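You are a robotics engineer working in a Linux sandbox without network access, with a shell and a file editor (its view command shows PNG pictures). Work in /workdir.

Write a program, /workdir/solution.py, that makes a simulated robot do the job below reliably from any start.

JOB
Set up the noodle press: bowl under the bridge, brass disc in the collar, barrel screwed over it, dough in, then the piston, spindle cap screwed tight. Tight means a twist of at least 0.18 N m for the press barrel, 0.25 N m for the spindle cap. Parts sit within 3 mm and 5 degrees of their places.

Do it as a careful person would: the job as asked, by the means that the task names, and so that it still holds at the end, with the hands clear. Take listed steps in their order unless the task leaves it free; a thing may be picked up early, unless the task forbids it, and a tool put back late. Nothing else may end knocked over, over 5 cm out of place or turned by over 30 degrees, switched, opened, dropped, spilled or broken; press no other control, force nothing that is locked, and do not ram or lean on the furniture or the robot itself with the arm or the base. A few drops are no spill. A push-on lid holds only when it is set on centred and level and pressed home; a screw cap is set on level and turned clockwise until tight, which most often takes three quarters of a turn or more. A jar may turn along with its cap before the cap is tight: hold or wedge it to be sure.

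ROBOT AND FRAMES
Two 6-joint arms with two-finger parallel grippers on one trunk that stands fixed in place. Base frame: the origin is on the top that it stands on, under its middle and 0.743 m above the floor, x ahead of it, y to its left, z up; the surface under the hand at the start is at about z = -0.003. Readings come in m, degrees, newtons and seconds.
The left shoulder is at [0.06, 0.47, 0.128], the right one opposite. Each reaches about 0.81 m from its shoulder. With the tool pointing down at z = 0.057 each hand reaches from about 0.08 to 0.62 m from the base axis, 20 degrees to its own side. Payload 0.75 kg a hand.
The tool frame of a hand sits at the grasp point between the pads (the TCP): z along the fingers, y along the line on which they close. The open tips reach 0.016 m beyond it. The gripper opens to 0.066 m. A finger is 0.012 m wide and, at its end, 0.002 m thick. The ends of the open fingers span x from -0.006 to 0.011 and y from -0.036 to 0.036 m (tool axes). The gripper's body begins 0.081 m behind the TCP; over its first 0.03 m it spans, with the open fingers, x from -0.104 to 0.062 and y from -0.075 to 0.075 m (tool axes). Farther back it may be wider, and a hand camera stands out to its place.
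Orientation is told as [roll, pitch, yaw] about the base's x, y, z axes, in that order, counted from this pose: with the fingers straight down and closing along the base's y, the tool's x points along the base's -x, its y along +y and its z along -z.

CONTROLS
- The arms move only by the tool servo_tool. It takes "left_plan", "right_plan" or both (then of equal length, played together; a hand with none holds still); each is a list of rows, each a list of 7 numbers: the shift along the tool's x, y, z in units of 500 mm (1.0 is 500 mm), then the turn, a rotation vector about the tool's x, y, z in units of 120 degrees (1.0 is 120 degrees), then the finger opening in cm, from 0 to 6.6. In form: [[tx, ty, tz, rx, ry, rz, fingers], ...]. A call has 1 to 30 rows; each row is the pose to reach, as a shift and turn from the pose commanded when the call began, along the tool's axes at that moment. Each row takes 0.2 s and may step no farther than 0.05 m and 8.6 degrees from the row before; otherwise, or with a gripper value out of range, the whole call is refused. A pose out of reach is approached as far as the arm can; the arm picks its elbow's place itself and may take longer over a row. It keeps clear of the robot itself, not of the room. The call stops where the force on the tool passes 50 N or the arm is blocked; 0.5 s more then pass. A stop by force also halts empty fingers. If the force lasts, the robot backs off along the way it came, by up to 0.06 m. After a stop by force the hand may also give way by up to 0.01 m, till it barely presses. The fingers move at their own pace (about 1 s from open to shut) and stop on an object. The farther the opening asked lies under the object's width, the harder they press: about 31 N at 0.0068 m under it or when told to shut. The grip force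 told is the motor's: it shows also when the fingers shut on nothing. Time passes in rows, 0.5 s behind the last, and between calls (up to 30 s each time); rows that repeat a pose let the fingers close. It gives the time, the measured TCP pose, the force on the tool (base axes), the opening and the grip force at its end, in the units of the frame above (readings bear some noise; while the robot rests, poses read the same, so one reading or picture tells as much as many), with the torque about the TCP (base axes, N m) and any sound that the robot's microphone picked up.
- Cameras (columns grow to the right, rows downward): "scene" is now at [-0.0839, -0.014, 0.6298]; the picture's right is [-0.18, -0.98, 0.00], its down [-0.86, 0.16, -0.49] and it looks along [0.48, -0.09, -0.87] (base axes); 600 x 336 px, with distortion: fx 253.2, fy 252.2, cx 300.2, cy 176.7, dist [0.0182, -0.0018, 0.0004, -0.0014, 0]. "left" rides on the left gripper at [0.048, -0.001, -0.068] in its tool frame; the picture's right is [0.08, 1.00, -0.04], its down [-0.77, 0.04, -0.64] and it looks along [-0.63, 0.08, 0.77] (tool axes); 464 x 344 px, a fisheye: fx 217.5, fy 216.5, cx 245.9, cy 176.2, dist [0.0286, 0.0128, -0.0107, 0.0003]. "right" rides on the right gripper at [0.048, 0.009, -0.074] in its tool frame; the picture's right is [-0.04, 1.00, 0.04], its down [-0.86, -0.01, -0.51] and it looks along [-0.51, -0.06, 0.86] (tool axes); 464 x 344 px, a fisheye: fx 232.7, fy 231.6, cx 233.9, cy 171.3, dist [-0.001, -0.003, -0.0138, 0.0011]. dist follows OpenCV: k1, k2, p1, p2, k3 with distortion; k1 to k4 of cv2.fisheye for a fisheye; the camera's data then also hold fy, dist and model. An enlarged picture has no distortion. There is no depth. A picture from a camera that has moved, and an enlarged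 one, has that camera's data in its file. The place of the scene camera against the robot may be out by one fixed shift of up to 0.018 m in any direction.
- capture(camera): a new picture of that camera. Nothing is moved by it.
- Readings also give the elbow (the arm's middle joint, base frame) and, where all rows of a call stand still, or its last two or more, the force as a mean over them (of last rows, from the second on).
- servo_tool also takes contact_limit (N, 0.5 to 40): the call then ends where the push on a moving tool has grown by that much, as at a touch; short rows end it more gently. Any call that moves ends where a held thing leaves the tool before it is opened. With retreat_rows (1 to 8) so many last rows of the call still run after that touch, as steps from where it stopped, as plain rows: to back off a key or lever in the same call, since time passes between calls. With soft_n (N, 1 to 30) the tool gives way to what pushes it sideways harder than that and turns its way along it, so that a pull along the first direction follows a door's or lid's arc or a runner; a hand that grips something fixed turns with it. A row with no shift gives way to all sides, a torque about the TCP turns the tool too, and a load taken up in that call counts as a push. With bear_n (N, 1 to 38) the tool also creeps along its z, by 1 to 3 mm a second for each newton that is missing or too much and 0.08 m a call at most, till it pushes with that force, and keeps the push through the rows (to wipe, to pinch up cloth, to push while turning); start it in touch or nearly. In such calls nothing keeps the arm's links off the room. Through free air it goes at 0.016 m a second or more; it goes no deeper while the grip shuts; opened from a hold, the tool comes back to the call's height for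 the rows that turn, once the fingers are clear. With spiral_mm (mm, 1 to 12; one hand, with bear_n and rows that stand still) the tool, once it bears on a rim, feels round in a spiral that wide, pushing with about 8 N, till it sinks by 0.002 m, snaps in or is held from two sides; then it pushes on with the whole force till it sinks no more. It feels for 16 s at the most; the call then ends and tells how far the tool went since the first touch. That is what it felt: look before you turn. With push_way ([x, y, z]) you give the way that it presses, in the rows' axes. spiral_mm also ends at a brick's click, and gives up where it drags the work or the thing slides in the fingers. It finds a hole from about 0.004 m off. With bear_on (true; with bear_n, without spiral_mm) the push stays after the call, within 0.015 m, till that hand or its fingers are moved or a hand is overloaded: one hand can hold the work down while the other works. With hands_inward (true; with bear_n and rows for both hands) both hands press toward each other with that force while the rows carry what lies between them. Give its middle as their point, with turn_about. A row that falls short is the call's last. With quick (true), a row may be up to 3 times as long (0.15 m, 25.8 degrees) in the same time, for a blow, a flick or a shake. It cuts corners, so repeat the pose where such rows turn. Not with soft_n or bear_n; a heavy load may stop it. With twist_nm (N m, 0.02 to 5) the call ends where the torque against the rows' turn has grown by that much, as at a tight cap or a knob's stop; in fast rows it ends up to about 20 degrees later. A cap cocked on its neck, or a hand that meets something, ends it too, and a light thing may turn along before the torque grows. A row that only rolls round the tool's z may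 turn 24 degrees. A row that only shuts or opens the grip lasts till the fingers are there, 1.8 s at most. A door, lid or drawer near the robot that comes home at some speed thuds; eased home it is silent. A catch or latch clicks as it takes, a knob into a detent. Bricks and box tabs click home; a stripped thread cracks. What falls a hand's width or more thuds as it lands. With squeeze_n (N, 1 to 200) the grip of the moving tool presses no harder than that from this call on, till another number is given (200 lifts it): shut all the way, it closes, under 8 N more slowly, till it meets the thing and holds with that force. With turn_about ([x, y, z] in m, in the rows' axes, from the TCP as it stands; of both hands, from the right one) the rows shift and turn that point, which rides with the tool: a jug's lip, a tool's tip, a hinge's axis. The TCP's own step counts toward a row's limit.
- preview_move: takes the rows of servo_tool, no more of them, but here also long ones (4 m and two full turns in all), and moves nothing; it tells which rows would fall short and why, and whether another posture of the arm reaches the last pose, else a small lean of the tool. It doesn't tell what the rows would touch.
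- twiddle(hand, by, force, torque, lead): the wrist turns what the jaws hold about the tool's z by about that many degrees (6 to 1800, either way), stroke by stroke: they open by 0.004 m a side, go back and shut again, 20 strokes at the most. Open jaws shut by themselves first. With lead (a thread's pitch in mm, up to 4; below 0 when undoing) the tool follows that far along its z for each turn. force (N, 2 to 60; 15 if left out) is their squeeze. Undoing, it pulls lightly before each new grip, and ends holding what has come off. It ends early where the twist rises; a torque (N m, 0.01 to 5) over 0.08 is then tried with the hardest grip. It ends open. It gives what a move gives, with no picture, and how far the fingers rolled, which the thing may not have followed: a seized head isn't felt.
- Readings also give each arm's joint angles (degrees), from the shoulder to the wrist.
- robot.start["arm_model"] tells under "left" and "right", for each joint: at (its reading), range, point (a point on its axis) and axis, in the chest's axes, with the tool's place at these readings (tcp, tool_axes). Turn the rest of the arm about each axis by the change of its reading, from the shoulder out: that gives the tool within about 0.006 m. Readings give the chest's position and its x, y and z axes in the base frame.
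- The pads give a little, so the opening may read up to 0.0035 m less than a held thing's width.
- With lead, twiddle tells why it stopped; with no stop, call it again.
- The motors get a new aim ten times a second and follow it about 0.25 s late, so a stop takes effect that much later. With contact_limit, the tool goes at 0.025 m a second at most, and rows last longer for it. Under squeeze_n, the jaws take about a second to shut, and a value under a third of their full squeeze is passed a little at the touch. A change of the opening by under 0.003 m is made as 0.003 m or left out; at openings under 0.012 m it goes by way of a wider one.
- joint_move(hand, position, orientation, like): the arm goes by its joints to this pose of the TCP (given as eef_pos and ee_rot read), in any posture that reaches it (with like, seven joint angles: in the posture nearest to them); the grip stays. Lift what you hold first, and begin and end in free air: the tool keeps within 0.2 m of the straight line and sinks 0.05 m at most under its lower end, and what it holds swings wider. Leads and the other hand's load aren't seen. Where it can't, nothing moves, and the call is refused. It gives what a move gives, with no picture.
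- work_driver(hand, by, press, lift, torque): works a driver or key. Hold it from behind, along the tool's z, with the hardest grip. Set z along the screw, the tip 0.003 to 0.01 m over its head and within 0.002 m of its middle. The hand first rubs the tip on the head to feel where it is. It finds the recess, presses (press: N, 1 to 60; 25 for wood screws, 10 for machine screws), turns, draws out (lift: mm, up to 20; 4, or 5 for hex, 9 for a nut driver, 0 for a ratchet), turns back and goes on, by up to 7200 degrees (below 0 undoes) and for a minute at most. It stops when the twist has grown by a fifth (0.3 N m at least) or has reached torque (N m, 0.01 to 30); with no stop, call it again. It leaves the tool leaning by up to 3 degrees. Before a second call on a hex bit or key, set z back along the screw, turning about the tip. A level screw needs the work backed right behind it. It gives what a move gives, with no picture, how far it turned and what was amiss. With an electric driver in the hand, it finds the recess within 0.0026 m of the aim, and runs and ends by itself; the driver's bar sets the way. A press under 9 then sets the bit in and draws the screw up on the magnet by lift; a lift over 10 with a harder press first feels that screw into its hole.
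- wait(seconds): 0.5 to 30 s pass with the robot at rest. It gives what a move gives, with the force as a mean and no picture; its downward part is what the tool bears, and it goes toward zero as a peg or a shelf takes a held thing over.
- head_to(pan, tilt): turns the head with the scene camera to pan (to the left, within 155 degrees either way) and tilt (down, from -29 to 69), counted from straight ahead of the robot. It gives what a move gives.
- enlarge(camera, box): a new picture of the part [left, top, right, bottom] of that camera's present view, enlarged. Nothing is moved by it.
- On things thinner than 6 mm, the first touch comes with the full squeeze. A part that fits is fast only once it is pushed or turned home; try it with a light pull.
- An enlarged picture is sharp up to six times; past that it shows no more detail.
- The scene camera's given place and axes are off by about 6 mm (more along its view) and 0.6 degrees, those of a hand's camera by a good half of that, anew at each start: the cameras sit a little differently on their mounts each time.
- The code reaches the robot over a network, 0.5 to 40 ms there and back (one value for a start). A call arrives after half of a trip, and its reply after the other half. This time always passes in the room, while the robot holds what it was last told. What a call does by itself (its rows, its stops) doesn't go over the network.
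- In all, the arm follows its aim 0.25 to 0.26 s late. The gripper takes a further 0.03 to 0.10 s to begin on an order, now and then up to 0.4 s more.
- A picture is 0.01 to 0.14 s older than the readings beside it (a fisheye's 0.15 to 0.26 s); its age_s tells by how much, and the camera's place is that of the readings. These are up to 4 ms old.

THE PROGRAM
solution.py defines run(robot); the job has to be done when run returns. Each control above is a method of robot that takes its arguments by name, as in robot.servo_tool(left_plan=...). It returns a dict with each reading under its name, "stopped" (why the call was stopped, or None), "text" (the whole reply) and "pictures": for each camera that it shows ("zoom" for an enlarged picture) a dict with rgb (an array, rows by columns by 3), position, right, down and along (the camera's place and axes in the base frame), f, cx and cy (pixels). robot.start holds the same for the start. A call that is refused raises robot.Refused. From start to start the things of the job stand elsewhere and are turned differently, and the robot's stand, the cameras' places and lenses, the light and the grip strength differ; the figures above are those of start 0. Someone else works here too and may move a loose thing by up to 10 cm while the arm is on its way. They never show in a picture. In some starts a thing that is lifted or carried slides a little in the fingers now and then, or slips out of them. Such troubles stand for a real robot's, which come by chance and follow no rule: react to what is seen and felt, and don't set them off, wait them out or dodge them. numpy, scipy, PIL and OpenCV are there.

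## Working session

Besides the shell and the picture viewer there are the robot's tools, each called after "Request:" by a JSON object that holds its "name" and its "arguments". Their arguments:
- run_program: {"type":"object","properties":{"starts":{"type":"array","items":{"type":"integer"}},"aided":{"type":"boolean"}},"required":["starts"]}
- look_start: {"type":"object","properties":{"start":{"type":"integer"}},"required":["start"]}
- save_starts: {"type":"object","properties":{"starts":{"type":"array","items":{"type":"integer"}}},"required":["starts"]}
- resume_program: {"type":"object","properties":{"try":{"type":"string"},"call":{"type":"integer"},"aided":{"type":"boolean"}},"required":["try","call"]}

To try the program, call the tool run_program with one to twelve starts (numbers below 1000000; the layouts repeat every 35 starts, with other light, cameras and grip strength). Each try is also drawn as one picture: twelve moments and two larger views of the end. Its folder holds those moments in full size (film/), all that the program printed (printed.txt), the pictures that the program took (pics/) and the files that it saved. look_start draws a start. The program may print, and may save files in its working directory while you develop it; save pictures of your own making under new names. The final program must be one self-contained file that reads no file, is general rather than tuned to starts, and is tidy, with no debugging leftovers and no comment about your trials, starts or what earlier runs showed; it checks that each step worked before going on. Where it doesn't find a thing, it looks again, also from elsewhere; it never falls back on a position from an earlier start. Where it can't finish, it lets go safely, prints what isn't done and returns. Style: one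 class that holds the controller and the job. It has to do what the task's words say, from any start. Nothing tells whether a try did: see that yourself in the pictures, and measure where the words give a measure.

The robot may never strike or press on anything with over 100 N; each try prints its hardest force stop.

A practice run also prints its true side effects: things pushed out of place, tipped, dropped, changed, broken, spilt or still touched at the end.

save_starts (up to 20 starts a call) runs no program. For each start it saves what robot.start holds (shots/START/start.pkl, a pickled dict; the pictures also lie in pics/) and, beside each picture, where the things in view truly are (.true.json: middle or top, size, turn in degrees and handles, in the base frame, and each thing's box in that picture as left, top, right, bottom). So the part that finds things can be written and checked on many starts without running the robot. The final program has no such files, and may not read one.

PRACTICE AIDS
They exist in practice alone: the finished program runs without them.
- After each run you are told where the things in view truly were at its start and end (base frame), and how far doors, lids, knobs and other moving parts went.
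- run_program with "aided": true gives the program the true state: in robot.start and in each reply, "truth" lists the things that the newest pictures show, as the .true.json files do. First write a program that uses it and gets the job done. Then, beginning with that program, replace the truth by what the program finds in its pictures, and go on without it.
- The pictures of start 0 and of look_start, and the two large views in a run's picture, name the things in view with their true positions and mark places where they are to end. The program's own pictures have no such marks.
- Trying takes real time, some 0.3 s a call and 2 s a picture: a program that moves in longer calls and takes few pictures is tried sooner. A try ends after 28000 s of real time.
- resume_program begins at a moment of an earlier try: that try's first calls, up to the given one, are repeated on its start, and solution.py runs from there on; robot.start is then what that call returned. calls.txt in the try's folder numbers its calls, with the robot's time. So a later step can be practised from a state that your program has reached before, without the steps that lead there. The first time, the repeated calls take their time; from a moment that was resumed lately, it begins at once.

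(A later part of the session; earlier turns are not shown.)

Request:
{"name": "run_program", "arguments": {"starts": [110,112,113,115,116,119,123,124,125,126,128,129]}}

```text
start 110: the program ran to its end; ended at 1072 s after 769 calls; force stops 0; side effects: none; picture: runs/033_start110/film.png
truly, at the start (base frame, m): noodle press stand middle [0.175, -0.034, 0.055], turned 97.0 degrees; blue-rimmed bowl middle [0.16, -0.322, 0.031], turned 76.0 degrees; press bridge middle [0.425, -0.256, 0.018], turned 76.0 degrees; brass noodle disc middle [0.348, 0.124, 0.016], turned 108.0 degrees; rice dough roll middle [0.372, 0.343, 0.021], turned 176.0 degrees; green piston middle [0.468, -0.02, 0.021], turned -101.0 degrees; press barrel middle [0.19, 0.232, 0.036], turned 179.0 degrees; spindle cap middle [0.523, 0.196, 0.024], turned -30.0 degrees; blue board middle [0.319, -0.048, 0.004], turned 84.0 degrees; slotted steel disc middle [0.424, 0.021, 0.016], turned 84.0 degrees
truly, at the end (base frame, m): noodle press stand middle [0.174, -0.034, 0.055], turned 97.0 degrees; blue-rimmed bowl middle [0.173, -0.033, 0.045], turned 53.0 degrees; press bridge middle [0.174, -0.033, 0.087], turned 96.0 degrees; brass noodle disc middle [0.174, -0.033, 0.097], turned 99.0 degrees; rice dough roll middle [0.173, -0.035, 0.126], turned 114.0 degrees; green piston middle [0.174, -0.033, 0.16], turned -69.0 degrees; press barrel middle [0.174, -0.033, 0.134], turned -58.0 degrees; spindle cap middle [0.174, -0.033, 0.221], turned -111.0 degrees; red gift box left inner wall middle [0.445, 0.715, 0.001], turned to -0.0 degrees (shut 90.0, open 0.0); red gift box left wall top middle [0.448, 0.747, 0.001], turned to -0.0 degrees (shut 90.0, open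 0.0); red gift box left back ear middle [0.374, 0.797, 0.001], turned to 0.0 degrees (shut 90.0, open 0.0); red gift box left outer wall middle [0.45, 0.78, 0.001], turned to -0.0 degrees (shut 90.0, open 0.0); red gift box left lid wing middle [0.297, 0.811, 0.001], turned to 0.0 degrees (shut 90.0, open 0.0)
truly, parts that move: red gift box left inner wall turns from 90 (shut) to 0 (open) degrees: -0 at the start, -0 to -0 on the way, -0 at the end; red gift box left wall top turns from 90 (shut) to 0 (open) degrees: -0 at the start, -0 to -0 on the way, -0 at the end; red gift box left outer wall turns from 90 (shut) to 0 (open) degrees: -0 at the start, -0 to -0 on the way, -0 at the end; red gift box left back ear turns from 90 (shut) to 0 (open) degrees: 0 at the start, 0 to 0 on the way, 0 at the end; red gift box left lid wing turns from 90 (shut) to 0 (open) degrees: 0 at the start, 0 to 0 on the way, 0 at the end
Setback: the bridge is not where it was
The noodle press is set up.

start 112: the program ran to its end; ended at 1029 s after 737 calls; force stops 0; side effects: none; picture: runs/033_start112/film.png
truly, at the start (base frame, m): noodle press stand middle [0.208, -0.126, 0.052], turned -29.0 degrees; blue-rimmed bowl middle [0.24, -0.324, 0.029], turned 129.0 degrees; press bridge middle [0.417, -0.126, 0.016], turned -63.0 degrees; brass noodle disc middle [0.287, 0.181, 0.015], turned 119.0 degrees; rice dough roll middle [0.224, 0.359, 0.019], turned -76.0 degrees; green piston middle [0.448, 0.049, 0.019], turned -147.0 degrees; press barrel middle [0.317, 0.3, 0.024], turned 98.0 degrees; spindle cap middle [0.276, 0.069, 0.027], turned -118.0 degrees; slotted steel disc middle [0.392, 0.022, 0.015], turned 97.0 degrees; blue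 board middle [0.307, -0.07, 0.003], turned 97.0 degrees
truly, at the end (base frame, m): noodle press stand middle [0.208, -0.127, 0.052], turned -29.0 degrees; blue-rimmed bowl middle [0.209, -0.126, 0.042], turned 162.0 degrees; press bridge middle [0.208, -0.126, 0.082], turned -29.0 degrees; brass noodle disc middle [0.208, -0.126, 0.092], turned 62.0 degrees; rice dough roll middle [0.206, -0.127, 0.12], turned -107.0 degrees; green piston middle [0.208, -0.126, 0.152], turned -145.0 degrees; press barrel middle [0.208, -0.126, 0.127], turned -23.0 degrees; spindle cap middle [0.208, -0.126, 0.21], turned 166.0 degrees; red gift box left inner wall middle [0.284, 0.733, 0.0], turned to -0.0 degrees (shut 90.0, open 0.0); red gift box left wall top middle [0.281, 0.765, 0.0], turned to -0.0 degrees (shut 90.0, open 0.0); red gift box left outer wall middle [0.278, 0.798, 0.0], turned to -0.0 degrees (shut 90.0, open 0.0)
truly, parts that move: red gift box left inner wall turns from 90 (shut) to 0 (open) degrees: -0 at the start, -0 to -0 on the way, -0 at the end; red gift box left wall top turns from 90 (shut) to 0 (open) degrees: -0 at the start, -0 to -0 on the way, -0 at the end; red gift box left outer wall turns from 90 (shut) to 0 (open) degrees: -0 at the start, -0 to -0 on the way, -0 at the end; red gift box left front ear turns from 90 (shut) to 0 (open) degrees: -0 at the start, -0 to -0 on the way, -0 at the end; red gift box left back ear turns from 90 (shut) to 0 (open) degrees: 0 at the start, 0 to 0 on the way, 0 at the end; red gift box left lid wing turns from 90 (shut) to 0 (open) degrees: 0 at the start, 0 to 0 on the way, 0 at the end
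Setback: the dough is not where it was
The noodle press is set up.

start 113: the program ran to its end; ended at 1139 s after 810 calls; force stops 0; side effects: none; picture: runs/033_start113/film.png
truly, at the start (base frame, m): noodle press stand middle [0.165, -0.035, 0.049], turned -86.0 degrees; blue-rimmed bowl middle [0.13, -0.265, 0.026], turned -102.0 degrees; press bridge middle [0.318, -0.219, 0.014], turned 73.0 degrees; brass noodle disc middle [0.448, -0.006, 0.012], turned -120.0 degrees; rice dough roll middle [0.285, 0.186, 0.026], turned -52.0 degrees; green piston middle [0.119, 0.106, 0.016], turned -148.0 degrees; press barrel middle [0.408, 0.206, 0.031], turned 158.0 degrees; spindle cap middle [0.273, 0.405, 0.019], turned -167.0 degrees; slotted steel disc middle [0.381, 0.108, 0.012], turned 90.0 degrees; blue board middle [0.283, 0.028, 0.0], turned 90.0 degrees
truly, at the end (base frame, m): noodle press stand middle [0.165, -0.035, 0.049], turned -86.0 degrees; blue-rimmed bowl middle [0.165, -0.035, 0.039], turned -23.0 degrees; press bridge middle [0.165, -0.035, 0.08], turned 94.0 degrees; rice dough roll middle [0.162, -0.035, 0.117], turned -74.0 degrees; green piston middle [0.165, -0.035, 0.149], turned -135.0 degrees; press barrel middle [0.165, -0.035, 0.125], turned -83.0 degrees; spindle cap middle [0.165, -0.035, 0.208], turned -137.0 degrees; red gift box left inner wall middle [0.35, 0.757, -0.003], turned to -0.0 degrees (shut 90.0, open 0.0); slotted steel disc middle [0.381, 0.108, 0.012], turned 90.0 degrees; red gift box left wall top middle [0.349, 0.789, -0.003], turned to -0.0 degrees (shut 90.0, open 0.0)
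truly, parts that move: red gift box left inner wall turns from 90 (shut) to 0 (open) degrees: -0 at the start, -0 to -0 on the way, -0 at the end; red gift box left wall top turns from 90 (shut) to 0 (open) degrees: -0 at the start, -0 to -0 on the way, -0 at the end; red gift box left outer wall turns from 90 (shut) to 0 (open) degrees: -0 at the start, -0 to -0 on the way, -0 at the end; red gift box left back ear turns from 90 (shut) to 0 (open) degrees: 0 at the start, 0 to 0 on the way, 0 at the end; red gift box left lid wing turns from 90 (shut) to 0 (open) degrees: 0 at the start, 0 to 0 on the way, 0 at the end; red gift box left front ear turns from 90 (shut) to 0 (open) degrees: -0 at the start, -0 to -0 on the way, -0 at the end
Setback: stopped in row 7 (right hand): the held thing left the tool; the commanded pose is now the measured one
The noodle press is set up.

start 115: the program ran to its end; ended at 1054 s after 711 calls; force stops 0; side effects: none; picture: runs/033_start115/film.png
truly, at the start (base frame, m): noodle press stand middle [0.25, -0.055, 0.051], turned 35.0 degrees; blue-rimmed bowl middle [0.18, -0.256, 0.028], turned -129.0 degrees; press bridge middle [0.474, -0.238, 0.015], turned 73.0 degrees; brass noodle disc middle [0.501, 0.065, 0.014], turned 137.0 degrees; rice dough roll middle [0.3, 0.254, 0.027], turned 168.0 degrees; green piston middle [0.394, -0.053, 0.018], turned -49.0 degrees; press barrel middle [0.38, 0.125, 0.032], turned 6.0 degrees; spindle cap middle [0.21, 0.187, 0.026], turned -23.0 degrees; blue board middle [0.336, -0.083, 0.002], turned 89.0 degrees; slotted steel disc middle [0.434, 0.0, 0.014], turned 89.0 degrees
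truly, at the end (base frame, m): noodle press stand middle [0.251, -0.057, 0.051], turned 35.0 degrees; blue-rimmed bowl middle [0.251, -0.057, 0.041], turned -110.0 degrees; press bridge middle [0.251, -0.056, 0.082], turned 34.0 degrees; brass noodle disc middle [0.252, -0.056, 0.092], turned 97.0 degrees; rice dough roll middle [0.249, -0.056, 0.12], turned 150.0 degrees; green piston middle [0.252, -0.056, 0.152], turned -23.0 degrees; press barrel middle [0.251, -0.056, 0.127], turned 94.0 degrees; spindle cap middle [0.251, -0.056, 0.211], turned 24.0 degrees; red gift box left inner wall middle [0.438, 0.661, -0.001], turned to -0.0 degrees (shut 90.0, open 0.0); red gift box left wall top middle [0.439, 0.693, -0.001], turned to -0.0 degrees (shut 90.0, open 0.0); red gift box left back ear middle [0.363, 0.74, -0.001], turned to 0.0 degrees (shut 90.0, open 0.0); red gift box left outer wall middle [0.44, 0.726, -0.001], turned to -0.0 degrees (shut 90.0, open 0.0); red gift box left lid wing middle [0.285, 0.75, -0.001], turned to 0.0 degrees (shut 90.0, open 0.0); red gift box left front ear middle [0.517, 0.735, -0.001], turned to -0.0 degrees (shut 90.0, open 0.0); blue board middle [0.337, -0.084, 0.002], turned 89.0 degrees
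truly, parts that move: red gift box left inner wall turns from 90 (shut) to 0 (open) degrees: -0 at the start, -0 to -0 on the way, -0 at the end; red gift box left wall top turns from 90 (shut) to 0 (open) degrees: -0 at the start, -0 to -0 on the way, -0 at the end; red gift box left back ear turns from 90 (shut) to 0 (open) degrees: 0 at the start, 0 to 0 on the way, 0 at the end; red gift box left outer wall turns from 90 (shut) to 0 (open) degrees: -0 at the start, -0 to -0 on the way, -0 at the end; red gift box left lid wing turns from 90 (shut) to 0 (open) degrees: 0 at the start, 0 to 0 on the way, 0 at the end; red gift box left front ear turns from 90 (shut) to 0 (open) degrees: -0 at the start, -0 to -0 on the way, -0 at the end
The noodle press is set up.

start 116: the program ran to its end; ended at 1090 s after 793 calls; force stops 0; side effects: none; picture: runs/033_start116/film.png
truly, at the start (base frame, m): noodle press stand middle [0.319, 0.045, 0.047], turned -97.0 degrees; blue-rimmed bowl middle [0.218, -0.216, 0.024], turned -124.0 degrees; press bridge middle [0.441, -0.249, 0.012], turned -103.0 degrees; brass noodle disc middle [0.437, -0.094, 0.01], turned -91.0 degrees; rice dough roll middle [0.307, 0.334, 0.014], turned 16.0 degrees; green piston middle [0.504, 0.017, 0.015], turned 153.0 degrees; press barrel middle [0.192, 0.102, 0.028], turned -133.0 degrees; spindle cap middle [0.399, 0.312, 0.017], turned 3.0 degrees; blue board middle [0.335, -0.035, -0.001], turned 87.0 degrees; slotted steel disc middle [0.436, 0.04, 0.01], turned 87.0 degrees
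truly, at the end (base frame, m): noodle press stand middle [0.319, 0.047, 0.047], turned -97.0 degrees; blue-rimmed bowl middle [0.319, 0.049, 0.037], turned -99.0 degrees; press bridge middle [0.318, 0.046, 0.076], turned -97.0 degrees; brass noodle disc middle [0.319, 0.046, 0.086], turned -78.0 degrees; rice dough roll middle [0.321, 0.047, 0.113], turned -5.0 degrees; green piston middle [0.318, 0.046, 0.145], turned 142.0 degrees; press barrel middle [0.318, 0.046, 0.121], turned -84.0 degrees; spindle cap middle [0.318, 0.046, 0.203], turned -132.0 degrees; red gift box left inner wall middle [0.421, 0.669, -0.005], turned to -0.0 degrees (shut 90.0, open 0.0); red gift box left wall top middle [0.421, 0.701, -0.005], turned to -0.0 degrees (shut 90.0, open 0.0); red gift box left outer wall middle [0.421, 0.734, -0.005], turned to -0.0 degrees (shut 90.0, open 0.0); red gift box left back ear middle [0.344, 0.745, -0.005], turned to 0.0 degrees (shut 90.0, open 0.0); red gift box left lid wing middle [0.265, 0.753, -0.005], turned to 0.0 degrees (shut 90.0, open 0.0); red gift box left front ear middle [0.498, 0.746, -0.005], turned to -0.0 degrees (shut 90.0, open 0.0)
truly, parts that move: red gift box left inner wall turns from 90 (shut) to 0 (open) degrees: -0 at the start, -0 to -0 on the way, -0 at the end; red gift box left wall top turns from 90 (shut) to 0 (open) degrees: -0 at the start, -0 to -0 on the way, -0 at the end; red gift box left back ear turns from 90 (shut) to 0 (open) degrees: 0 at the start, 0 to 0 on the way, 0 at the end; red gift box left outer wall turns from 90 (shut) to 0 (open) degrees: -0 at the start, -0 to -0 on the way, -0 at the end; red gift box left lid wing turns from 90 (shut) to 0 (open) degrees: 0 at the start, 0 to 0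 on the way, 0 at the end; red gift box left front ear turns from 90 (shut) to 0 (open) degrees: -0 at the start, -0 to -0 on the way, -0 at the end
Setback: stopped in row 5 (right hand): the held thing left the tool; the commanded pose is now the measured one
The noodle press is set up.

start 119: the program ran to its end; ended at 1147 s after 826 calls; force stops 0; side effects: none; picture: runs/033_start119/film.png
truly, at the start (base frame, m): noodle press stand middle [0.172, -0.035, 0.048], turned 94.0 degrees; blue-rimmed bowl middle [0.249, -0.353, 0.025], turned 33.0 degrees; press bridge middle [0.388, -0.177, 0.012], turned -107.0 degrees; brass noodle disc middle [0.309, 0.107, 0.01], turned 154.0 degrees; rice dough roll middle [0.403, 0.128, 0.025], turned 164.0 degrees; green piston middle [0.332, 0.22, 0.015], turned 180.0 degrees; press barrel middle [0.145, 0.174, 0.029], turned -106.0 degrees; spindle cap middle [0.308, 0.335, 0.015], turned -76.0 degrees; blue board middle [0.3, -0.039, -0.002], turned 92.0 degrees; slotted steel disc middle [0.39, 0.048, 0.01], turned 92.0 degrees
truly, at the end (base frame, m): noodle press stand middle [0.167, -0.035, 0.048], turned 90.0 degrees; blue-rimmed bowl middle [0.166, -0.035, 0.038], turned 17.0 degrees; press bridge middle [0.166, -0.034, 0.08], turned -91.0 degrees; brass noodle disc middle [0.165, -0.034, 0.09], turned 137.0 degrees; rice dough roll middle [0.162, -0.033, 0.119], turned 123.0 degrees; green piston middle [0.163, -0.034, 0.153], turned 150.0 degrees; press barrel middle [0.164, -0.034, 0.127], turned -90.0 degrees; spindle cap middle [0.162, -0.034, 0.214], turned -106.0 degrees; red gift box left inner wall middle [0.371, 0.692, -0.005], turned to -0.0 degrees (shut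 90.0, open 0.0); red gift box left wall top middle [0.364, 0.723, -0.005], turned to -0.0 degrees (shut 90.0, open 0.0); red gift box left back ear middle [0.279, 0.748, -0.005], turned to 0.0 degrees (shut 90.0, open 0.0); red gift box left outer wall middle [0.356, 0.755, -0.005], turned to -0.0 degrees (shut 90.0, open 0.0); red gift box left lid wing middle [0.201, 0.738, -0.005], turned to 0.0 degrees (shut 90.0, open 0.0); red gift box left front ear middle [0.429, 0.784, -0.005], turned to -0.0 degrees (shut 90.0, open 0.0)
truly, parts that move: red gift box left inner wall turns from 90 (shut) to 0 (open) degrees: -0 at the start, -0 to -0 on the way, -0 at the end; red gift box left wall top turns from 90 (shut) to 0 (open) degrees: -0 at the start, -0 to -0 on the way, -0 at the end; red gift box left back ear turns from 90 (shut) to 0 (open) degrees: 0 at the start, 0 to 0 on the way, 0 at the end; red gift box left outer wall turns from 90 (shut) to 0 (open) degrees: -0 at the start, -0 to -0 on the way, -0 at the end; red gift box left lid wing turns from 90 (shut) to 0 (open) degrees: 0 at the start, 0 to 0 on the way, 0 at the end; red gift box left front ear turns from 90 (shut) to 0 (open) degrees: -0 at the start, -0 to -0 on the way, -0 at the end
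Setback: the bridge is not where it was
Setback: stopped in row 7 (right hand): the held thing left the tool; the commanded pose is now the measured one
The noodle press is set up.

start 123: the program ran to its end; ended at 980 s after 676 calls; force stops 0; side effects: none; picture: runs/033_start123/film.png
truly, at the start (base frame, m): noodle press stand middle [0.314, -0.006, 0.047], turned 137.0 degrees; blue-rimmed bowl middle [0.265, -0.379, 0.024], turned -135.0 degrees; press bridge middle [0.472, -0.287, 0.011], turned 58.0 degrees; brass noodle disc middle [0.23, -0.295, 0.01], turned -168.0 degrees; rice dough roll middle [0.295, -0.181, 0.023], turned 160.0 degrees; green piston middle [0.474, 0.153, 0.014], turned -23.0 degrees; press barrel middle [0.425, 0.278, 0.02], turned 129.0 degrees; spindle cap middle [0.321, 0.274, 0.012], turned -57.0 degrees; blue board middle [0.367, -0.115, -0.002], turned 93.0 degrees; slotted steel disc middle [0.458, -0.031, 0.01], turned 93.0 degrees
truly, at the end (base frame, m): noodle press stand middle [0.314, -0.007, 0.047], turned 137.0 degrees; blue-rimmed bowl middle [0.314, -0.006, 0.037], turned -73.0 degrees; press bridge middle [0.314, -0.007, 0.078], turned 137.0 degrees; brass noodle disc middle [0.314, -0.008, 0.088], turned -152.0 degrees; rice dough roll middle [0.316, -0.009, 0.116], turned -177.0 degrees; green piston middle [0.315, -0.008, 0.148], turned -43.0 degrees; press barrel middle [0.314, -0.007, 0.123], turned -152.0 degrees; spindle cap middle [0.314, -0.007, 0.207], turned 123.0 degrees; red gift box left inner wall middle [0.398, 0.654, -0.006], turned to -0.0 degrees (shut 90.0, open 0.0); red gift box left wall top middle [0.397, 0.686, -0.006], turned to -0.0 degrees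 (shut 90.0, open 0.0); red gift box left back ear middle [0.318, 0.728, -0.006], turned to 0.0 degrees (shut 90.0, open 0.0); red gift box left outer wall middle [0.395, 0.719, -0.006], turned to -0.0 degrees (shut 90.0, open 0.0); red gift box left lid wing middle [0.239, 0.732, -0.006], turned to 0.0 degrees (shut 90.0, open 0.0); red gift box left front ear middle [0.472, 0.734, -0.006], turned to -0.0 degrees (shut 90.0, open 0.0); blue board middle [0.367, -0.116, -0.002], turned 93.0 degrees
truly, parts that move: red gift box left inner wall turns from 90 (shut) to 0 (open) degrees: -0 at the start, -0 to -0 on the way, -0 at the end; red gift box left wall top turns from 90 (shut) to 0 (open) degrees: -0 at the start, -0 to -0 on the way, -0 at the end; red gift box left outer wall turns from 90 (shut) to 0 (open) degrees: -0 at the start, -0 to -0 on the way, -0 at the end; red gift box left back ear turns from 90 (shut) to 0 (open) degrees: 0 at the start, 0 to 0 on the way, 0 at the end; red gift box left lid wing turns from 90 (shut) to 0 (open) degrees: 0 at the start, 0 to 0 on the way, 0 at the end; red gift box left front ear turns from 90 (shut) to 0 (open) degrees: -0 at the start, -0 to -0 on the way, -0 at the end
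The noodle press is set up.

start 124: the program ran to its end; ended at 1141 s after 804 calls; force stops 1, the hardest at 52 N; side effects: none; picture: runs/033_start124/film.png
truly, at the start (base frame, m): noodle press stand middle [0.252, -0.189, 0.056], turned -15.0 degrees; blue-rimmed bowl middle [0.247, -0.374, 0.032], turned -80.0 degrees; press bridge middle [0.377, -0.369, 0.019], turned -68.0 degrees; brass noodle disc middle [0.455, 0.042, 0.017], turned -180.0 degrees; rice dough roll middle [0.348, -0.039, 0.032], turned -131.0 degrees; green piston middle [0.281, 0.123, 0.022], turned 138.0 degrees; press barrel middle [0.336, 0.31, 0.027], turned 116.0 degrees; spindle cap middle [0.209, 0.033, 0.03], turned -53.0 degrees; slotted steel disc middle [0.418, -0.041, 0.017], turned 95.0 degrees; blue board middle [0.332, -0.128, 0.005], turned 95.0 degrees
truly, at the end (base frame, m): noodle press stand middle [0.252, -0.19, 0.056], turned -15.0 degrees; blue-rimmed bowl middle [0.253, -0.191, 0.046], turned -95.0 degrees; press bridge middle [0.251, -0.19, 0.088], turned -16.0 degrees; brass noodle disc middle [0.252, -0.19, 0.099], turned -165.0 degrees; rice dough roll middle [0.251, -0.188, 0.128], turned -139.0 degrees; green piston middle [0.251, -0.189, 0.161], turned 85.0 degrees; press barrel middle [0.251, -0.19, 0.136], turned -47.0 degrees; spindle cap middle [0.251, -0.19, 0.223], turned 155.0 degrees; red gift box left inner wall middle [0.434, 0.669, 0.002], turned to -0.0 degrees (shut 90.0, open 0.0); red gift box left wall top middle [0.434, 0.701, 0.002], turned to -0.0 degrees (shut 90.0, open 0.0); red gift box left back ear middle [0.357, 0.746, 0.002], turned to 0.0 degrees (shut 90.0, open 0.0); red gift box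 left outer wall middle [0.434, 0.734, 0.002], turned to -0.0 degrees (shut 90.0, open 0.0); red gift box left lid wing middle [0.279, 0.754, 0.002], turned to 0.0 degrees (shut 90.0, open 0.0); blue board middle [0.332, -0.129, 0.005], turned 95.0 degrees; red gift box left front ear middle [0.511, 0.745, 0.002], turned to -0.0 degrees (shut 90.0, open 0.0)
truly, parts that move: red gift box left inner wall turns from 90 (shut) to 0 (open) degrees: -0 at the start, -0 to -0 on the way, -0 at the end; red gift box left wall top turns from 90 (shut) to 0 (open) degrees: -0 at the start, -0 to -0 on the way, -0 at the end; red gift box left back ear turns from 90 (shut) to 0 (open) degrees: 0 at the start, 0 to 0 on the way, 0 at the end; red gift box left outer wall turns from 90 (shut) to 0 (open) degrees: -0 at the start, -0 to -0 on the way, -0 at the end; red gift box left lid wing turns from 90 (shut) to 0 (open) degrees: 0 at the start, 0 to 0 on the way, 0 at the end; red gift box left front ear turns from 90 (shut) to 0 (open) degrees: -0 at the start, -0 to -0 on the way, -0 at the end
Setback: the bowl is not where it was
Setback: stopped in row 3 (left hand): the force on the tool passed its limit at 52 N (the readings are from after the stop); the commanded pose is now the measured one
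The noodle press is set up.

start 125: the program ran to its end; ended at 1072 s after 741 calls; force stops 0; side effects: none; picture: runs/033_start125/film.png
truly, at the start (base frame, m): noodle press stand middle [0.196, -0.022, 0.054], turned -71.0 degrees; blue-rimmed bowl middle [0.167, -0.286, 0.03], turned -111.0 degrees; press bridge middle [0.369, -0.259, 0.017], turned 117.0 degrees; brass noodle disc middle [0.327, 0.237, 0.015], turned 164.0 degrees; rice dough roll middle [0.266, 0.095, 0.03], turned 142.0 degrees; green piston middle [0.194, 0.306, 0.02], turned -176.0 degrees; press barrel middle [0.342, 0.103, 0.035], turned -114.0 degrees; spindle cap middle [0.202, 0.203, 0.028], turned -14.0 degrees; blue board middle [0.291, -0.047, 0.003], turned 82.0 degrees; slotted steel disc middle [0.394, 0.02, 0.015], turned 82.0 degrees
truly, at the end (base frame, m): noodle press stand middle [0.195, -0.021, 0.054], turned -71.0 degrees; blue-rimmed bowl middle [0.197, -0.019, 0.044], turned -76.0 degrees; press bridge middle [0.195, -0.02, 0.085], turned 108.0 degrees; brass noodle disc middle [0.194, -0.021, 0.096], turned 122.0 degrees; rice dough roll middle [0.193, -0.022, 0.124], turned 123.0 degrees; green piston middle [0.195, -0.02, 0.158], turned -143.0 degrees; press barrel middle [0.195, -0.02, 0.132], turned 128.0 degrees; spindle cap middle [0.195, -0.02, 0.219], turned -115.0 degrees; red gift box left inner wall middle [0.42, 0.734, 0.0], turned to -0.0 degrees (shut 90.0, open 0.0); red gift box left wall top middle [0.422, 0.766, 0.0], turned to -0.0 degrees (shut 90.0, open 0.0); red gift box left outer wall middle [0.424, 0.799, 0.0], turned to -0.0 degrees (shut 90.0, open 0.0)
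truly, parts that move: red gift box left inner wall turns from 90 (shut) to 0 (open) degrees: -0 at the start, -0 to -0 on the way, -0 at the end; red gift box left wall top turns from 90 (shut) to 0 (open) degrees: -0 at the start, -0 to -0 on the way, -0 at the end; red gift box left outer wall turns from 90 (shut) to 0 (open) degrees: -0 at the start, -0 to -0 on the way, -0 at the end; red gift box left back ear turns from 90 (shut) to 0 (open) degrees: 0 at the start, 0 to 0 on the way, 0 at the end
Setback: stopped in row 15 (left hand): the held thing left the tool; the commanded pose is now the measured one
The noodle press is set up.

start 126: the program ran to its end; ended at 1056 s after 764 calls; force stops 0; side effects: none; picture: runs/033_start126/film.png
truly, at the start (base frame, m): noodle press stand middle [0.172, -0.023, 0.047], turned -31.0 degrees; blue-rimmed bowl middle [0.144, -0.219, 0.024], turned 57.0 degrees; press bridge middle [0.412, -0.275, 0.011], turned -75.0 degrees; brass noodle disc middle [0.449, -0.006, 0.01], turned -52.0 degrees; rice dough roll middle [0.181, 0.238, 0.023], turned 80.0 degrees; green piston middle [0.31, 0.187, 0.014], turned -107.0 degrees; press barrel middle [0.306, 0.315, 0.024], turned 159.0 degrees; spindle cap middle [0.094, 0.21, 0.016], turned 19.0 degrees; blue board middle [0.292, -0.04, -0.002], turned 95.0 degrees; slotted steel disc middle [0.38, 0.047, 0.01], turned 95.0 degrees
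truly, at the end (base frame, m): noodle press stand middle [0.172, -0.023, 0.047], turned -31.0 degrees; blue-rimmed bowl middle [0.171, -0.023, 0.037], turned 118.0 degrees; press bridge middle [0.171, -0.023, 0.076], turned -31.0 degrees; rice dough roll middle [0.173, -0.022, 0.114], turned 57.0 degrees; green piston middle [0.17, -0.023, 0.145], turned -139.0 degrees; press barrel middle [0.171, -0.023, 0.121], turned -113.0 degrees; spindle cap middle [0.171, -0.023, 0.204], turned -134.0 degrees; red gift box left inner wall middle [0.37, 0.742, -0.005], turned to -0.0 degrees (shut 90.0, open 0.0); red gift box left wall top middle [0.37, 0.774, -0.005], turned to -0.0 degrees (shut 90.0, open 0.0)
truly, parts that move: red gift box left inner wall turns from 90 (shut) to 0 (open) degrees: -0 at the start, -0 to -0 on the way, -0 at the end; red gift box left wall top turns from 90 (shut) to 0 (open) degrees: -0 at the start, -0 to -0 on the way, -0 at the end; red gift box left outer wall turns from 90 (shut) to 0 (open) degrees: -0 at the start, -0 to -0 on the way, -0 at the end
The noodle press is set up.

start 128: the program ran to its end; ended at 1066 s after 756 calls; force stops 0; side effects: none; picture: runs/033_start128/film.png
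truly, at the start (base frame, m): noodle press stand middle [0.2, 0.088, 0.048], turned -165.0 degrees; blue-rimmed bowl middle [0.223, -0.154, 0.024], turned -57.0 degrees; press bridge middle [0.382, -0.088, 0.011], turned 98.0 degrees; brass noodle disc middle [0.428, 0.348, 0.009], turned -142.0 degrees; rice dough roll middle [0.448, 0.19, 0.024], turned -79.0 degrees; green piston middle [0.315, 0.193, 0.014], turned 104.0 degrees; press barrel middle [0.267, 0.297, 0.029], turned -35.0 degrees; spindle cap middle [0.319, 0.438, 0.015], turned -179.0 degrees; slotted steel disc middle [0.388, 0.113, 0.009], turned 81.0 degrees; blue board middle [0.279, 0.049, -0.003], turned 81.0 degrees
truly, at the end (base frame, m): noodle press stand middle [0.2, 0.089, 0.048], turned -165.0 degrees; blue-rimmed bowl middle [0.201, 0.089, 0.038], turned -13.0 degrees; press bridge middle [0.2, 0.089, 0.08], turned 15.0 degrees; brass noodle disc middle [0.2, 0.09, 0.09], turned 172.0 degrees; rice dough roll middle [0.201, 0.088, 0.12], turned -132.0 degrees; green piston middle [0.201, 0.089, 0.153], turned 76.0 degrees; press barrel middle [0.2, 0.089, 0.128], turned -93.0 degrees; spindle cap middle [0.2, 0.089, 0.215], turned 20.0 degrees; slotted steel disc middle [0.388, 0.113, 0.009], turned 81.0 degrees
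truly, parts that move: red gift box left lid wing turns from 90 (shut) to 0 (open) degrees: 0 at the start, 0 to 0 on the way, 0 at the end; red gift box left inner wall turns from 90 (shut) to 0 (open) degrees: -0 at the start, -0 to -0 on the way, -0 at the end; red gift box left back ear turns from 90 (shut) to 0 (open) degrees: 0 at the start, 0 to 0 on the way, 0 at the end; red gift box left wall top turns from 90 (shut) to 0 (open) degrees: -0 at the start, -0 to -0 on the way, -0 at the end; red gift box left outer wall turns from 90 (shut) to 0 (open) degrees: -0 at the start, -0 to -0 on the way, -0 at the end; red gift box tuck flap turns from 90 (shut) to 0 (open) degrees: -0 at the start, -0 to -0 on the way, -0 at the end
Setback: the disc does not sit right
The noodle press is set up.

start 129: the simulator could not run this start; take another
```

```bash
cd /workdir && cmp solution.py dev/final_a.py && echo same && ls runs | tail -15 && ls runs/033_start124 && cat runs/033_start124/printed.txt | tail -30
```

```text
same
032_start70
032_start71
032_start83
032_start86
033_start110
033_start112
033_start113
033_start115
033_start116
033_start119
033_start123
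033_start124
033_start125
033_start126
033_start128
calls.txt
film
film.png
pics
printed.txt
solution.py
Setback: the bowl is not where it was
Setback: stopped in row 3 (left hand): the force on the tool passed its limit at 52 N (the readings are from after the stop); the commanded pose is now the measured one
The noodle press is set up.
```

```bash
cd /workdir && wc -l solution.py && sed -n 1,330p solution.py
```

```text
1484 solution.py
"""Sets up the noodle press: bowl, bridge, brass disc, barrel, dough, piston and spindle cap.

Lengths are in millimetres, angles in degrees and poses are 4 x 4 matrices.
"""
import itertools
from types import SimpleNamespace as Record

import cv2
import numpy as np
from numpy.linalg import inv as inverse, norm
from scipy.spatial import ConvexHull, cKDTree
from scipy.spatial.distance import cdist
from scipy.spatial.transform import Rotation

X, Y, Z = np.eye(3)


# ---------------------------------------------------------------- poses

def unit(v):
    return v / (norm(v, axis=-1, keepdims=True) + 1e-12)


def turn(vector):
    """Rotation matrix of a rotation vector."""
    return cv2.Rodrigues(np.radians(vector, dtype=float))[0]


def turn_vector(matrix):
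    return np.degrees(Rotation.from_matrix(matrix[:3, :3]).as_rotvec())


def angle(a, b):
    return float(np.degrees(np.arctan2(norm(np.cross(a, b)), np.dot(a, b))))


def swing(a, b):
    """The shortest rotation that takes direction a to direction b."""
    return turn(unit(np.cross(a, b)) * angle(a, b))


def pose(rotation=np.eye(3), place=(0, 0, 0)):
    result = np.eye(4)
    result[:3, :3], result[:3, 3] = rotation, place
    return result


def shift(*place):
    return pose(place=np.ravel(place))


def spin(vector):
    return pose(turn(vector))


def scaled(frame, factor):
    return pose(frame[:3, :3], frame[:3, 3] * factor)


def apply(frame, points):
    return np.asarray(points, float) @ frame[:3, :3].T + frame[:3, 3]


def nudged(frame, step):
    """The pose shifted by step[:3] and turned about its origin by step[3:], both in outer axes."""
    return pose(turn(step[3:6]) @ frame[:3, :3], frame[:3, 3] + step[:3])


def offset(frame, reference):
    """The step for nudged() that leads from reference to frame."""
    return np.r_[frame[:3, 3] - reference[:3, 3], turn_vector(frame[:3, :3] @ reference[:3, :3].T)]


def tool_pose(reply, hand):
    rotation = Rotation.from_euler('xyz', reply[hand + '_ee_rot'], degrees=True).as_matrix()
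    return pose(rotation * [-1, 1, -1], 1000 * np.array(reply[hand + '_eef_pos']))


def camera_pose(data):
    rotation = Rotation.from_matrix(np.c_[data['right'], data['down'], data['along']]).as_matrix()
    return pose(rotation, 1000 * np.array(data['position']))


# ---------------------------------------------------------------- solids

def lathe(profile, rings, sides=(), frame=np.eye(4)):
    """Surface of revolution of (radius, height) points.

    rings are the points that show as circles, sides the segments whose silhouettes show.
    """
    return Record(profile=np.array(profile, float), rings=rings, sides=sides, frame=frame, planes=None)


def hull(corners):
    """Convex solid; its sharp edges and its silhouette show."""
    corners = np.array(corners, float)
    faces = ConvexHull(corners)
    normals = faces.equations[:, :3]
    edges = [(*corners[np.intersect1d(faces.simplices[i], faces.simplices[j])], normals[i], normals[j])
             for i, others in enumerate(faces.neighbors) for j in others
             if i < j and normals[i] @ normals[j] < 0.999]
    return Record(corners=corners, planes=np.unique(faces.equations.round(6), axis=0),
                  edges=[edge for edge in edges if norm(edge[0] - edge[1]) > 6])


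def grid(*values):
    return np.array(list(itertools.product(*values)), float)


def rounded_box(half_length, half_width, height, radius):
    arc = np.radians([15, 45, 75])
    return hull([(i * (half_length - radius + radius * c), j * (half_width - radius + radius * c),
                  height / 2 + k * (height / 2 - radius + radius * s))
                 for c, s in zip(np.cos(arc), np.sin(arc)) for i, j, k in itertools.product((-1, 1), repeat=3)])


def circle(radius, height, count):
    """Points on a circle about z, with their tangents."""
    a = np.arange(count) * 2 * np.pi / count
    return (np.c_[radius * np.cos(a), radius * np.sin(a), np.full(count, height)],
            np.c_[-np.sin(a), np.cos(a), np.zeros(count)])


def segment(a, b, spacing):
    """Points between a and b, with their tangents."""
    count = max(2, int(norm(b - a) / spacing))
    return a + np.outer(np.arange(1, count + 1) / (count + 1), b - a), np.tile(unit(b - a), (count, 1))


def outline(shape, eye, spacing):
    """Points and tangents on the edges that a list of solids shows to an eye."""
    curves = []
    for solid in shape:
        if solid.planes is not None:
            curves += [segment(a, b, spacing) for a, b, one, other in solid.edges
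                       if one @ other < 0.5 or (one @ (eye - a)) * (other @ (eye - a)) < 0]
            continue
        local = [circle(r, z, max(10, int(2 * np.pi * r / spacing))) for r, z in solid.profile[list(solid.rings)]]
        ex, ey, ez = apply(inverse(solid.frame), eye)
        for i in solid.sides:
            (r0, z0), (r1, z1) = solid.profile[i:i + 2]
            cosine = (r0 + (r1 - r0) * (ez - z0) / (z1 - z0)) / (np.hypot(ex, ey) + 1e-9)
            if abs(cosine) < 0.95:
                for a in np.arctan2(ey, ex) + np.arccos(cosine) * np.array([-1, 1]):
                    out = np.array([np.cos(a), np.sin(a), 0])
                    local.append(segment(r0 * out + z0 * Z, r1 * out + z1 * Z, spacing))
        curves += [(apply(solid.frame, p), t @ solid.frame[:3, :3].T) for p, t in local]
    points, tangents = (np.vstack(c) for c in zip(*curves))
    shown = ~hidden(shape, points, eye)
    return points[shown], tangents[shown]


def hidden(shape, points, eye, margin=-0.35):
    """Which points the solids hide from the eye; convex solids are grown by the margin."""
    result = np.zeros(len(points), bool)
    for solid in shape:
        if solid.planes is not None:
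            slope = (eye - points) @ solid.planes[:, :3].T + 1e-9
            t = (margin - points @ solid.planes[:, :3].T - solid.planes[:, 3]) / slope
            result |= np.where(slope < 0, t, 0).max(1, initial=0) < np.where(slope > 0, t, 1).min(1, initial=1)
            continue
        start = apply(inverse(solid.frame), points)
        ray = apply(inverse(solid.frame), eye) - start
        length = norm(ray, axis=1, keepdims=True)
        (px, py, pz), (dx, dy, dz) = start.T[..., None], (ray / length).T[..., None]
        (r0, z0), (r1, z1) = solid.profile[:-1].T, solid.profile[1:].T
        z1 = np.where(z1 == z0, z0 + 0.01, z1)
        slope = (r1 - r0) / (z1 - z0)
        radius = r0 + slope * (pz - z0)
        a = dx ** 2 + dy ** 2 - (slope * dz) ** 2 + 1e-12
        b = px * dx + py * dy - radius * slope * dz
        root = b * b - a * (px ** 2 + py ** 2 - radius ** 2)
        for sign in (-1, 1):
            t = (sign * np.sqrt(root.clip(0)) - b) / a
            z = pz + t * dz
            result |= ((root > 0) & (t > 1) & (t < length) & ((z - z0) * (z - z1) < 0)).any(1)
    return result


def passes_near(cloud, points, eye):
    """For which points the line of sight meets the ball round a cloud."""
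    middle, radius = (cloud.max(0) + cloud.min(0)) / 2, norm(np.ptp(cloud, axis=0)) / 2
    return norm(np.cross(unit(points - eye), middle - eye), axis=1) < radius


def skin(shape, spacing=3.5):
    """Points spread over the surface of a list of solids."""
    points = []
    for solid in shape:
        if solid.planes is not None:
            spans = zip(solid.corners.min(0), solid.corners.max(0))
            points.append(grid(*(np.linspace(a, b, int((b - a) / spacing) + 1) for a, b in spans)))
            continue
        for a, b in zip(solid.profile, solid.profile[1:]):
            for r, z in np.linspace(a, b, int(norm(b - a) / spacing) + 1, endpoint=False):
                points.append(apply(solid.frame, circle(r, z, int(2 * np.pi * r / spacing) + 1)[0]))
    return np.vstack(points)


# ---------------------------------------------------------------- the parts, at their nominal size

def puck(radius, height, bevel, frame=np.eye(4)):
    return [lathe([(0, 0), (radius - bevel, 0), (radius, bevel), (radius, height - bevel), (radius - bevel, height),
                   (0, height)], (1, 2, 3, 4), (2,), frame)]


def pinches(height, depth, leans, radius=0, slope=0):
    """Tool poses that put the spot depth behind the fingertips on a part, by their lean from its axis."""
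    return {signed: shift(0, radius, height) @ spin(-slope * X) @ spin((180 - signed) * Y) @ shift(-3, 0, depth - 16)
            for lean in leans for signed in (lean, -lean)}


def part(shape, tint, tilts=(0,), step=15, reversible=False, **facts):
    """A part lies at one of its tilts; it serves as well when turned by a step or, if reversible, upside down."""
    points = skin(shape)
    ends = [np.eye(4)] + reversible * [shift(0, 0, points[:, 2].max()) @ spin(180 * X)]
    return Record(shape=shape, skin=points, tint=tint, tilts=tilts,
                  symmetries=[end @ spin(bearing * Z) for end in ends for bearing in range(0, 360, step)],
                  **{'squeeze': 200, 'twist': 0, **facts})


RED, GREEN, BLUE = ((0.3, 2), (-1, 0.5)), ((-2, -0.17), (-1, -0.05)), ((-1, -0.17), (0, 1))
BRASS, PALE = ((-0.12, 0.6), (-3, -0.3)), ((-0.25, 0.33), (-0.35, 0.25))
STEEL = ((-0.35, 0.35), (-0.5, 0.35))
POST = [(8.66, 13), (8.66, 67.7), (4.8, 67.7), (4.8, 87.5), (2.9, 90.9), (0, 90.9)]
POSTS = [shift(-71.7, 0, 0), shift(71.7, 0, 0)]
DOUGH = (20.25, 42.5, 3.85)
PITCH = 2

# A part ends seat above the origin of its base. It first meets the press entry above that, and is let go drop above it.
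PARTS = {
    'stand': part(
        [rounded_box(91.8, 59.6, 13, 2.5), lathe([(29.5, 13), (29.5, 16.8), (25.3, 16.8), (25.3, 13)], range(4))]
        + [lathe(POST, (1, 2, 4), (0, 2), post) for post in POSTS], RED, width=9.6),
    'bowl': part(
        [lathe([(0, 0), (21.8, 0), (21.8, 5), (28.5, 8), (40.3, 15), (47.6, 26), (51.5, 36.35), (52.4, 40.2),
                (53, 43.2), (51.35, 43.2), (44.6, 26), (37.3, 16), (19.2, 5.45), (0, 5.45)],
               (1, 6, 7, 8, 9, 12), range(1, 6))], PALE,
        base='stand', seat=13, entry=4, drop=0, play=2, width=3, grips=pinches(36, 7, (0, 15, 30, 45), 50, 18)),
    'bridge': part(
        [hull(grid((-85, 85), (-27.8, 27.8), (0, 11.55))),
         lathe([(24.7, 11.55), (24.7, 17.5), (23.4, 17.5), (22.55, 16.5), (22.55, 11.55), (18.4, 11.55)],
               range(6), (0,))] + [lathe([(5.66, 11.55)], (0,), (), post) for post in POSTS], STEEL, step=180,
        base='stand', seat=67.7, entry=23.2, drop=0, play=2, width=55.6, grips=pinches(7.5, 5, (0, 15, 30, 45))),
    'disc': part(
        puck(21.75, 14.5, 1), BRASS, (0, 20, 90),
        base='bridge', seat=11.55, entry=6, drop=2, play=1.8, width=43.5, grips=pinches(10.5, 4, (0, 15, 30, 45))),
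    'barrel': part(
        [lathe([(26.2, 0), (28.45, 0), (28.45, 11.66), (25.07, 14.55), (25.07, 77), (24.55, 87), (23.5, 87),
                (22.64, 85), (22.64, 7.1), (26.3, 7.1), (26.2, 0)], (0, 1, 2, 3, 5, 6, 8, 9), (1, 3))],
        STEEL, (0, 93),
        base='bridge', seat=11.55, entry=14.5, drop=4.5, play=2.5, width=50.1, grips=pinches(58, 12, range(0, 91, 15)),
        twist=0.18, turned_at=82),
    'dough': part(
        puck(*DOUGH), PALE, (0, 90), reversible=True,
        base='barrel', seat=14.5, entry=72.5, drop=54, play=5, width=40.5, grips=pinches(31, 6, range(0, 61, 15)),
        squeeze=3),
    'piston': part(
        puck(21.93, 23.2, 1.4), GREEN, (0, 20, 90), reversible=True,
        base='barrel', seat=57, entry=30, drop=20, play=3, width=43.9, grips=pinches(18, 4, (0, 15, 30, 45))),
    'cap': part(
        [lathe([(0, 10.6), (25.05, 10.6), (26, 0), (28.1, 0), (28.1, 16.7), (9.8, 16.7), (9.8, 27.3), (4.5, 27.3),
                (4.5, 90.9), (7.6, 90.9), (7.6, 104.5), (0, 104.5)], (1, 2, 3, 4, 5, 6, 9, 10), (3, 5, 7, 9)),
         lathe([(0, -40.5), (4.15, -40.5), (4.15, 40.5), (0, 40.5)], (1, 2), (1,), pose(turn(90 * Y), 97.7 * Z))],
        STEEL, (0, 103),
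        base='barrel', seat=76.6, entry=10.4, drop=4.7, play=3, width=9, grips=pinches(46, 10, (45, 60, 75, 90)),
        twist=0.25, turned_at=100),
    'steel disc': part(puck(21.75, 14.5, 1), PALE),
}
BRACES = [post @ spin(bearing * Z) @ grip for post in POSTS for bearing in range(0, 360, 20)
          for grip in pinches(88, 5, (30, 45, 60, 75)).values()]
# Parts of like shape are told apart by the share of their surface that has a tint: at least and at most so much.
MARKS = {'disc': (BRASS, 0.1, 1), 'steel disc': (BRASS, 0, 0.1), 'dough': (PALE, 0.45, 1), 'piston': (GREEN, 0.25, 1)}
ORDER = ('bowl', 'bridge', 'disc', 'barrel', 'dough', 'piston', 'cap')


# ---------------------------------------------------------------- fitting shapes to the edges in a picture

COARSE = 3


def picture(rgb, focal, centre):
    """A picture without distortion; covered() tells which points, in the camera's frame, other things hide."""
    return Record(rgb=rgb, smooth=cv2.GaussianBlur(np.float32(rgb), (0, 0), 0.8), focal=focal, centre=np.array(centre),
                  glare=rgb.max(2) > 245, covered=lambda points: points[:, 2] < 0)


def project(view, points):
    return points[..., :2] / points[..., 2:].clip(1) * view.focal + view.centre


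def raw_pixels(lens, points):
    """Near enough where points in a camera's frame lie in its plain, distorted picture."""
    aside = norm(points[:, :2], axis=1, keepdims=True) + 1e-9
    bent = np.arctan2(aside, points[:, 2:]) if lens['model'] == 'fisheye' else aside / points[:, 2:].clip(1)
    return points[:, :2] / aside * bent * (1 + lens['dist'][0] * bent ** 2) * lens['f'] + [lens['cx'], lens['cy']]


def trace(view, shape, place, spacing=2.5):
    """The edges that a shape should show, and how far a nudge of its place moves each across itself."""
    points, tangents = outline(shape, inverse(place)[:3, 3], spacing)
    points = apply(place, points)
    pixels = project(view, points)
    normals = unit(project(view, points + 0.1 * tangents @ place[:3, :3].T) - pixels) @ [[0, 1], [-1, 0]]
    shown = ((pixels > 3) & (pixels < np.subtract(view.rgb.shape[1::-1], 4))).all(1) & ~view.covered(points)
    points, normals = points[shown], normals[shown]
    pull = np.c_[normals, -(normals * points[:, :2]).sum(1) / points[:, 2]] * view.focal / points[:, 2:]
    return Record(points=points, pixels=pixels[shown], normals=normals, share=shown.mean(),
                  slopes=np.c_[pull, np.radians(np.cross(points - place[:3, 3], pull))])


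def edges_across(view, edges, reach):
    """Distances and strengths of the four clearest edges in the picture beside each expected one."""
    steps = np.arange(-reach - 2, reach + 3)
    across = edges.pixels[:, None] + steps[:, None] * edges.normals[:, None]
    along = (edges.normals @ [[0, 1], [-1, 0]])[:, None]
    colours = np.mean([cv2.remap(view.smooth, np.float32(across + k * along), None, cv2.INTER_LINEAR,
                                 borderMode=cv2.BORDER_REPLICATE) for k in (-3, -1.5, 0, 1.5, 3)], 0)
    contrast = norm(colours[:, 2:] - colours[:, :-2], axis=2) / 2
    a, b, c = contrast[:, :-2], contrast[:, 1:-1], contrast[:, 2:]
    strengths = np.where((b > a) & (b >= c), b * b / (b * b + 16), 0)
    distances = steps[2:-2] + ((a - c) / (2 * (a - 2 * b + c).clip(max=-1e-6))).clip(-0.5, 0.5)
    best = np.argsort(-strengths, 1)[:, :4]
    return np.take_along_axis(distances, best, 1), np.take_along_axis(strengths, best, 1)


def coarse(image):
    return cv2.resize(np.float32(image), None, fx=1 / COARSE, fy=1 / COARSE, interpolation=cv2.INTER_AREA)
```

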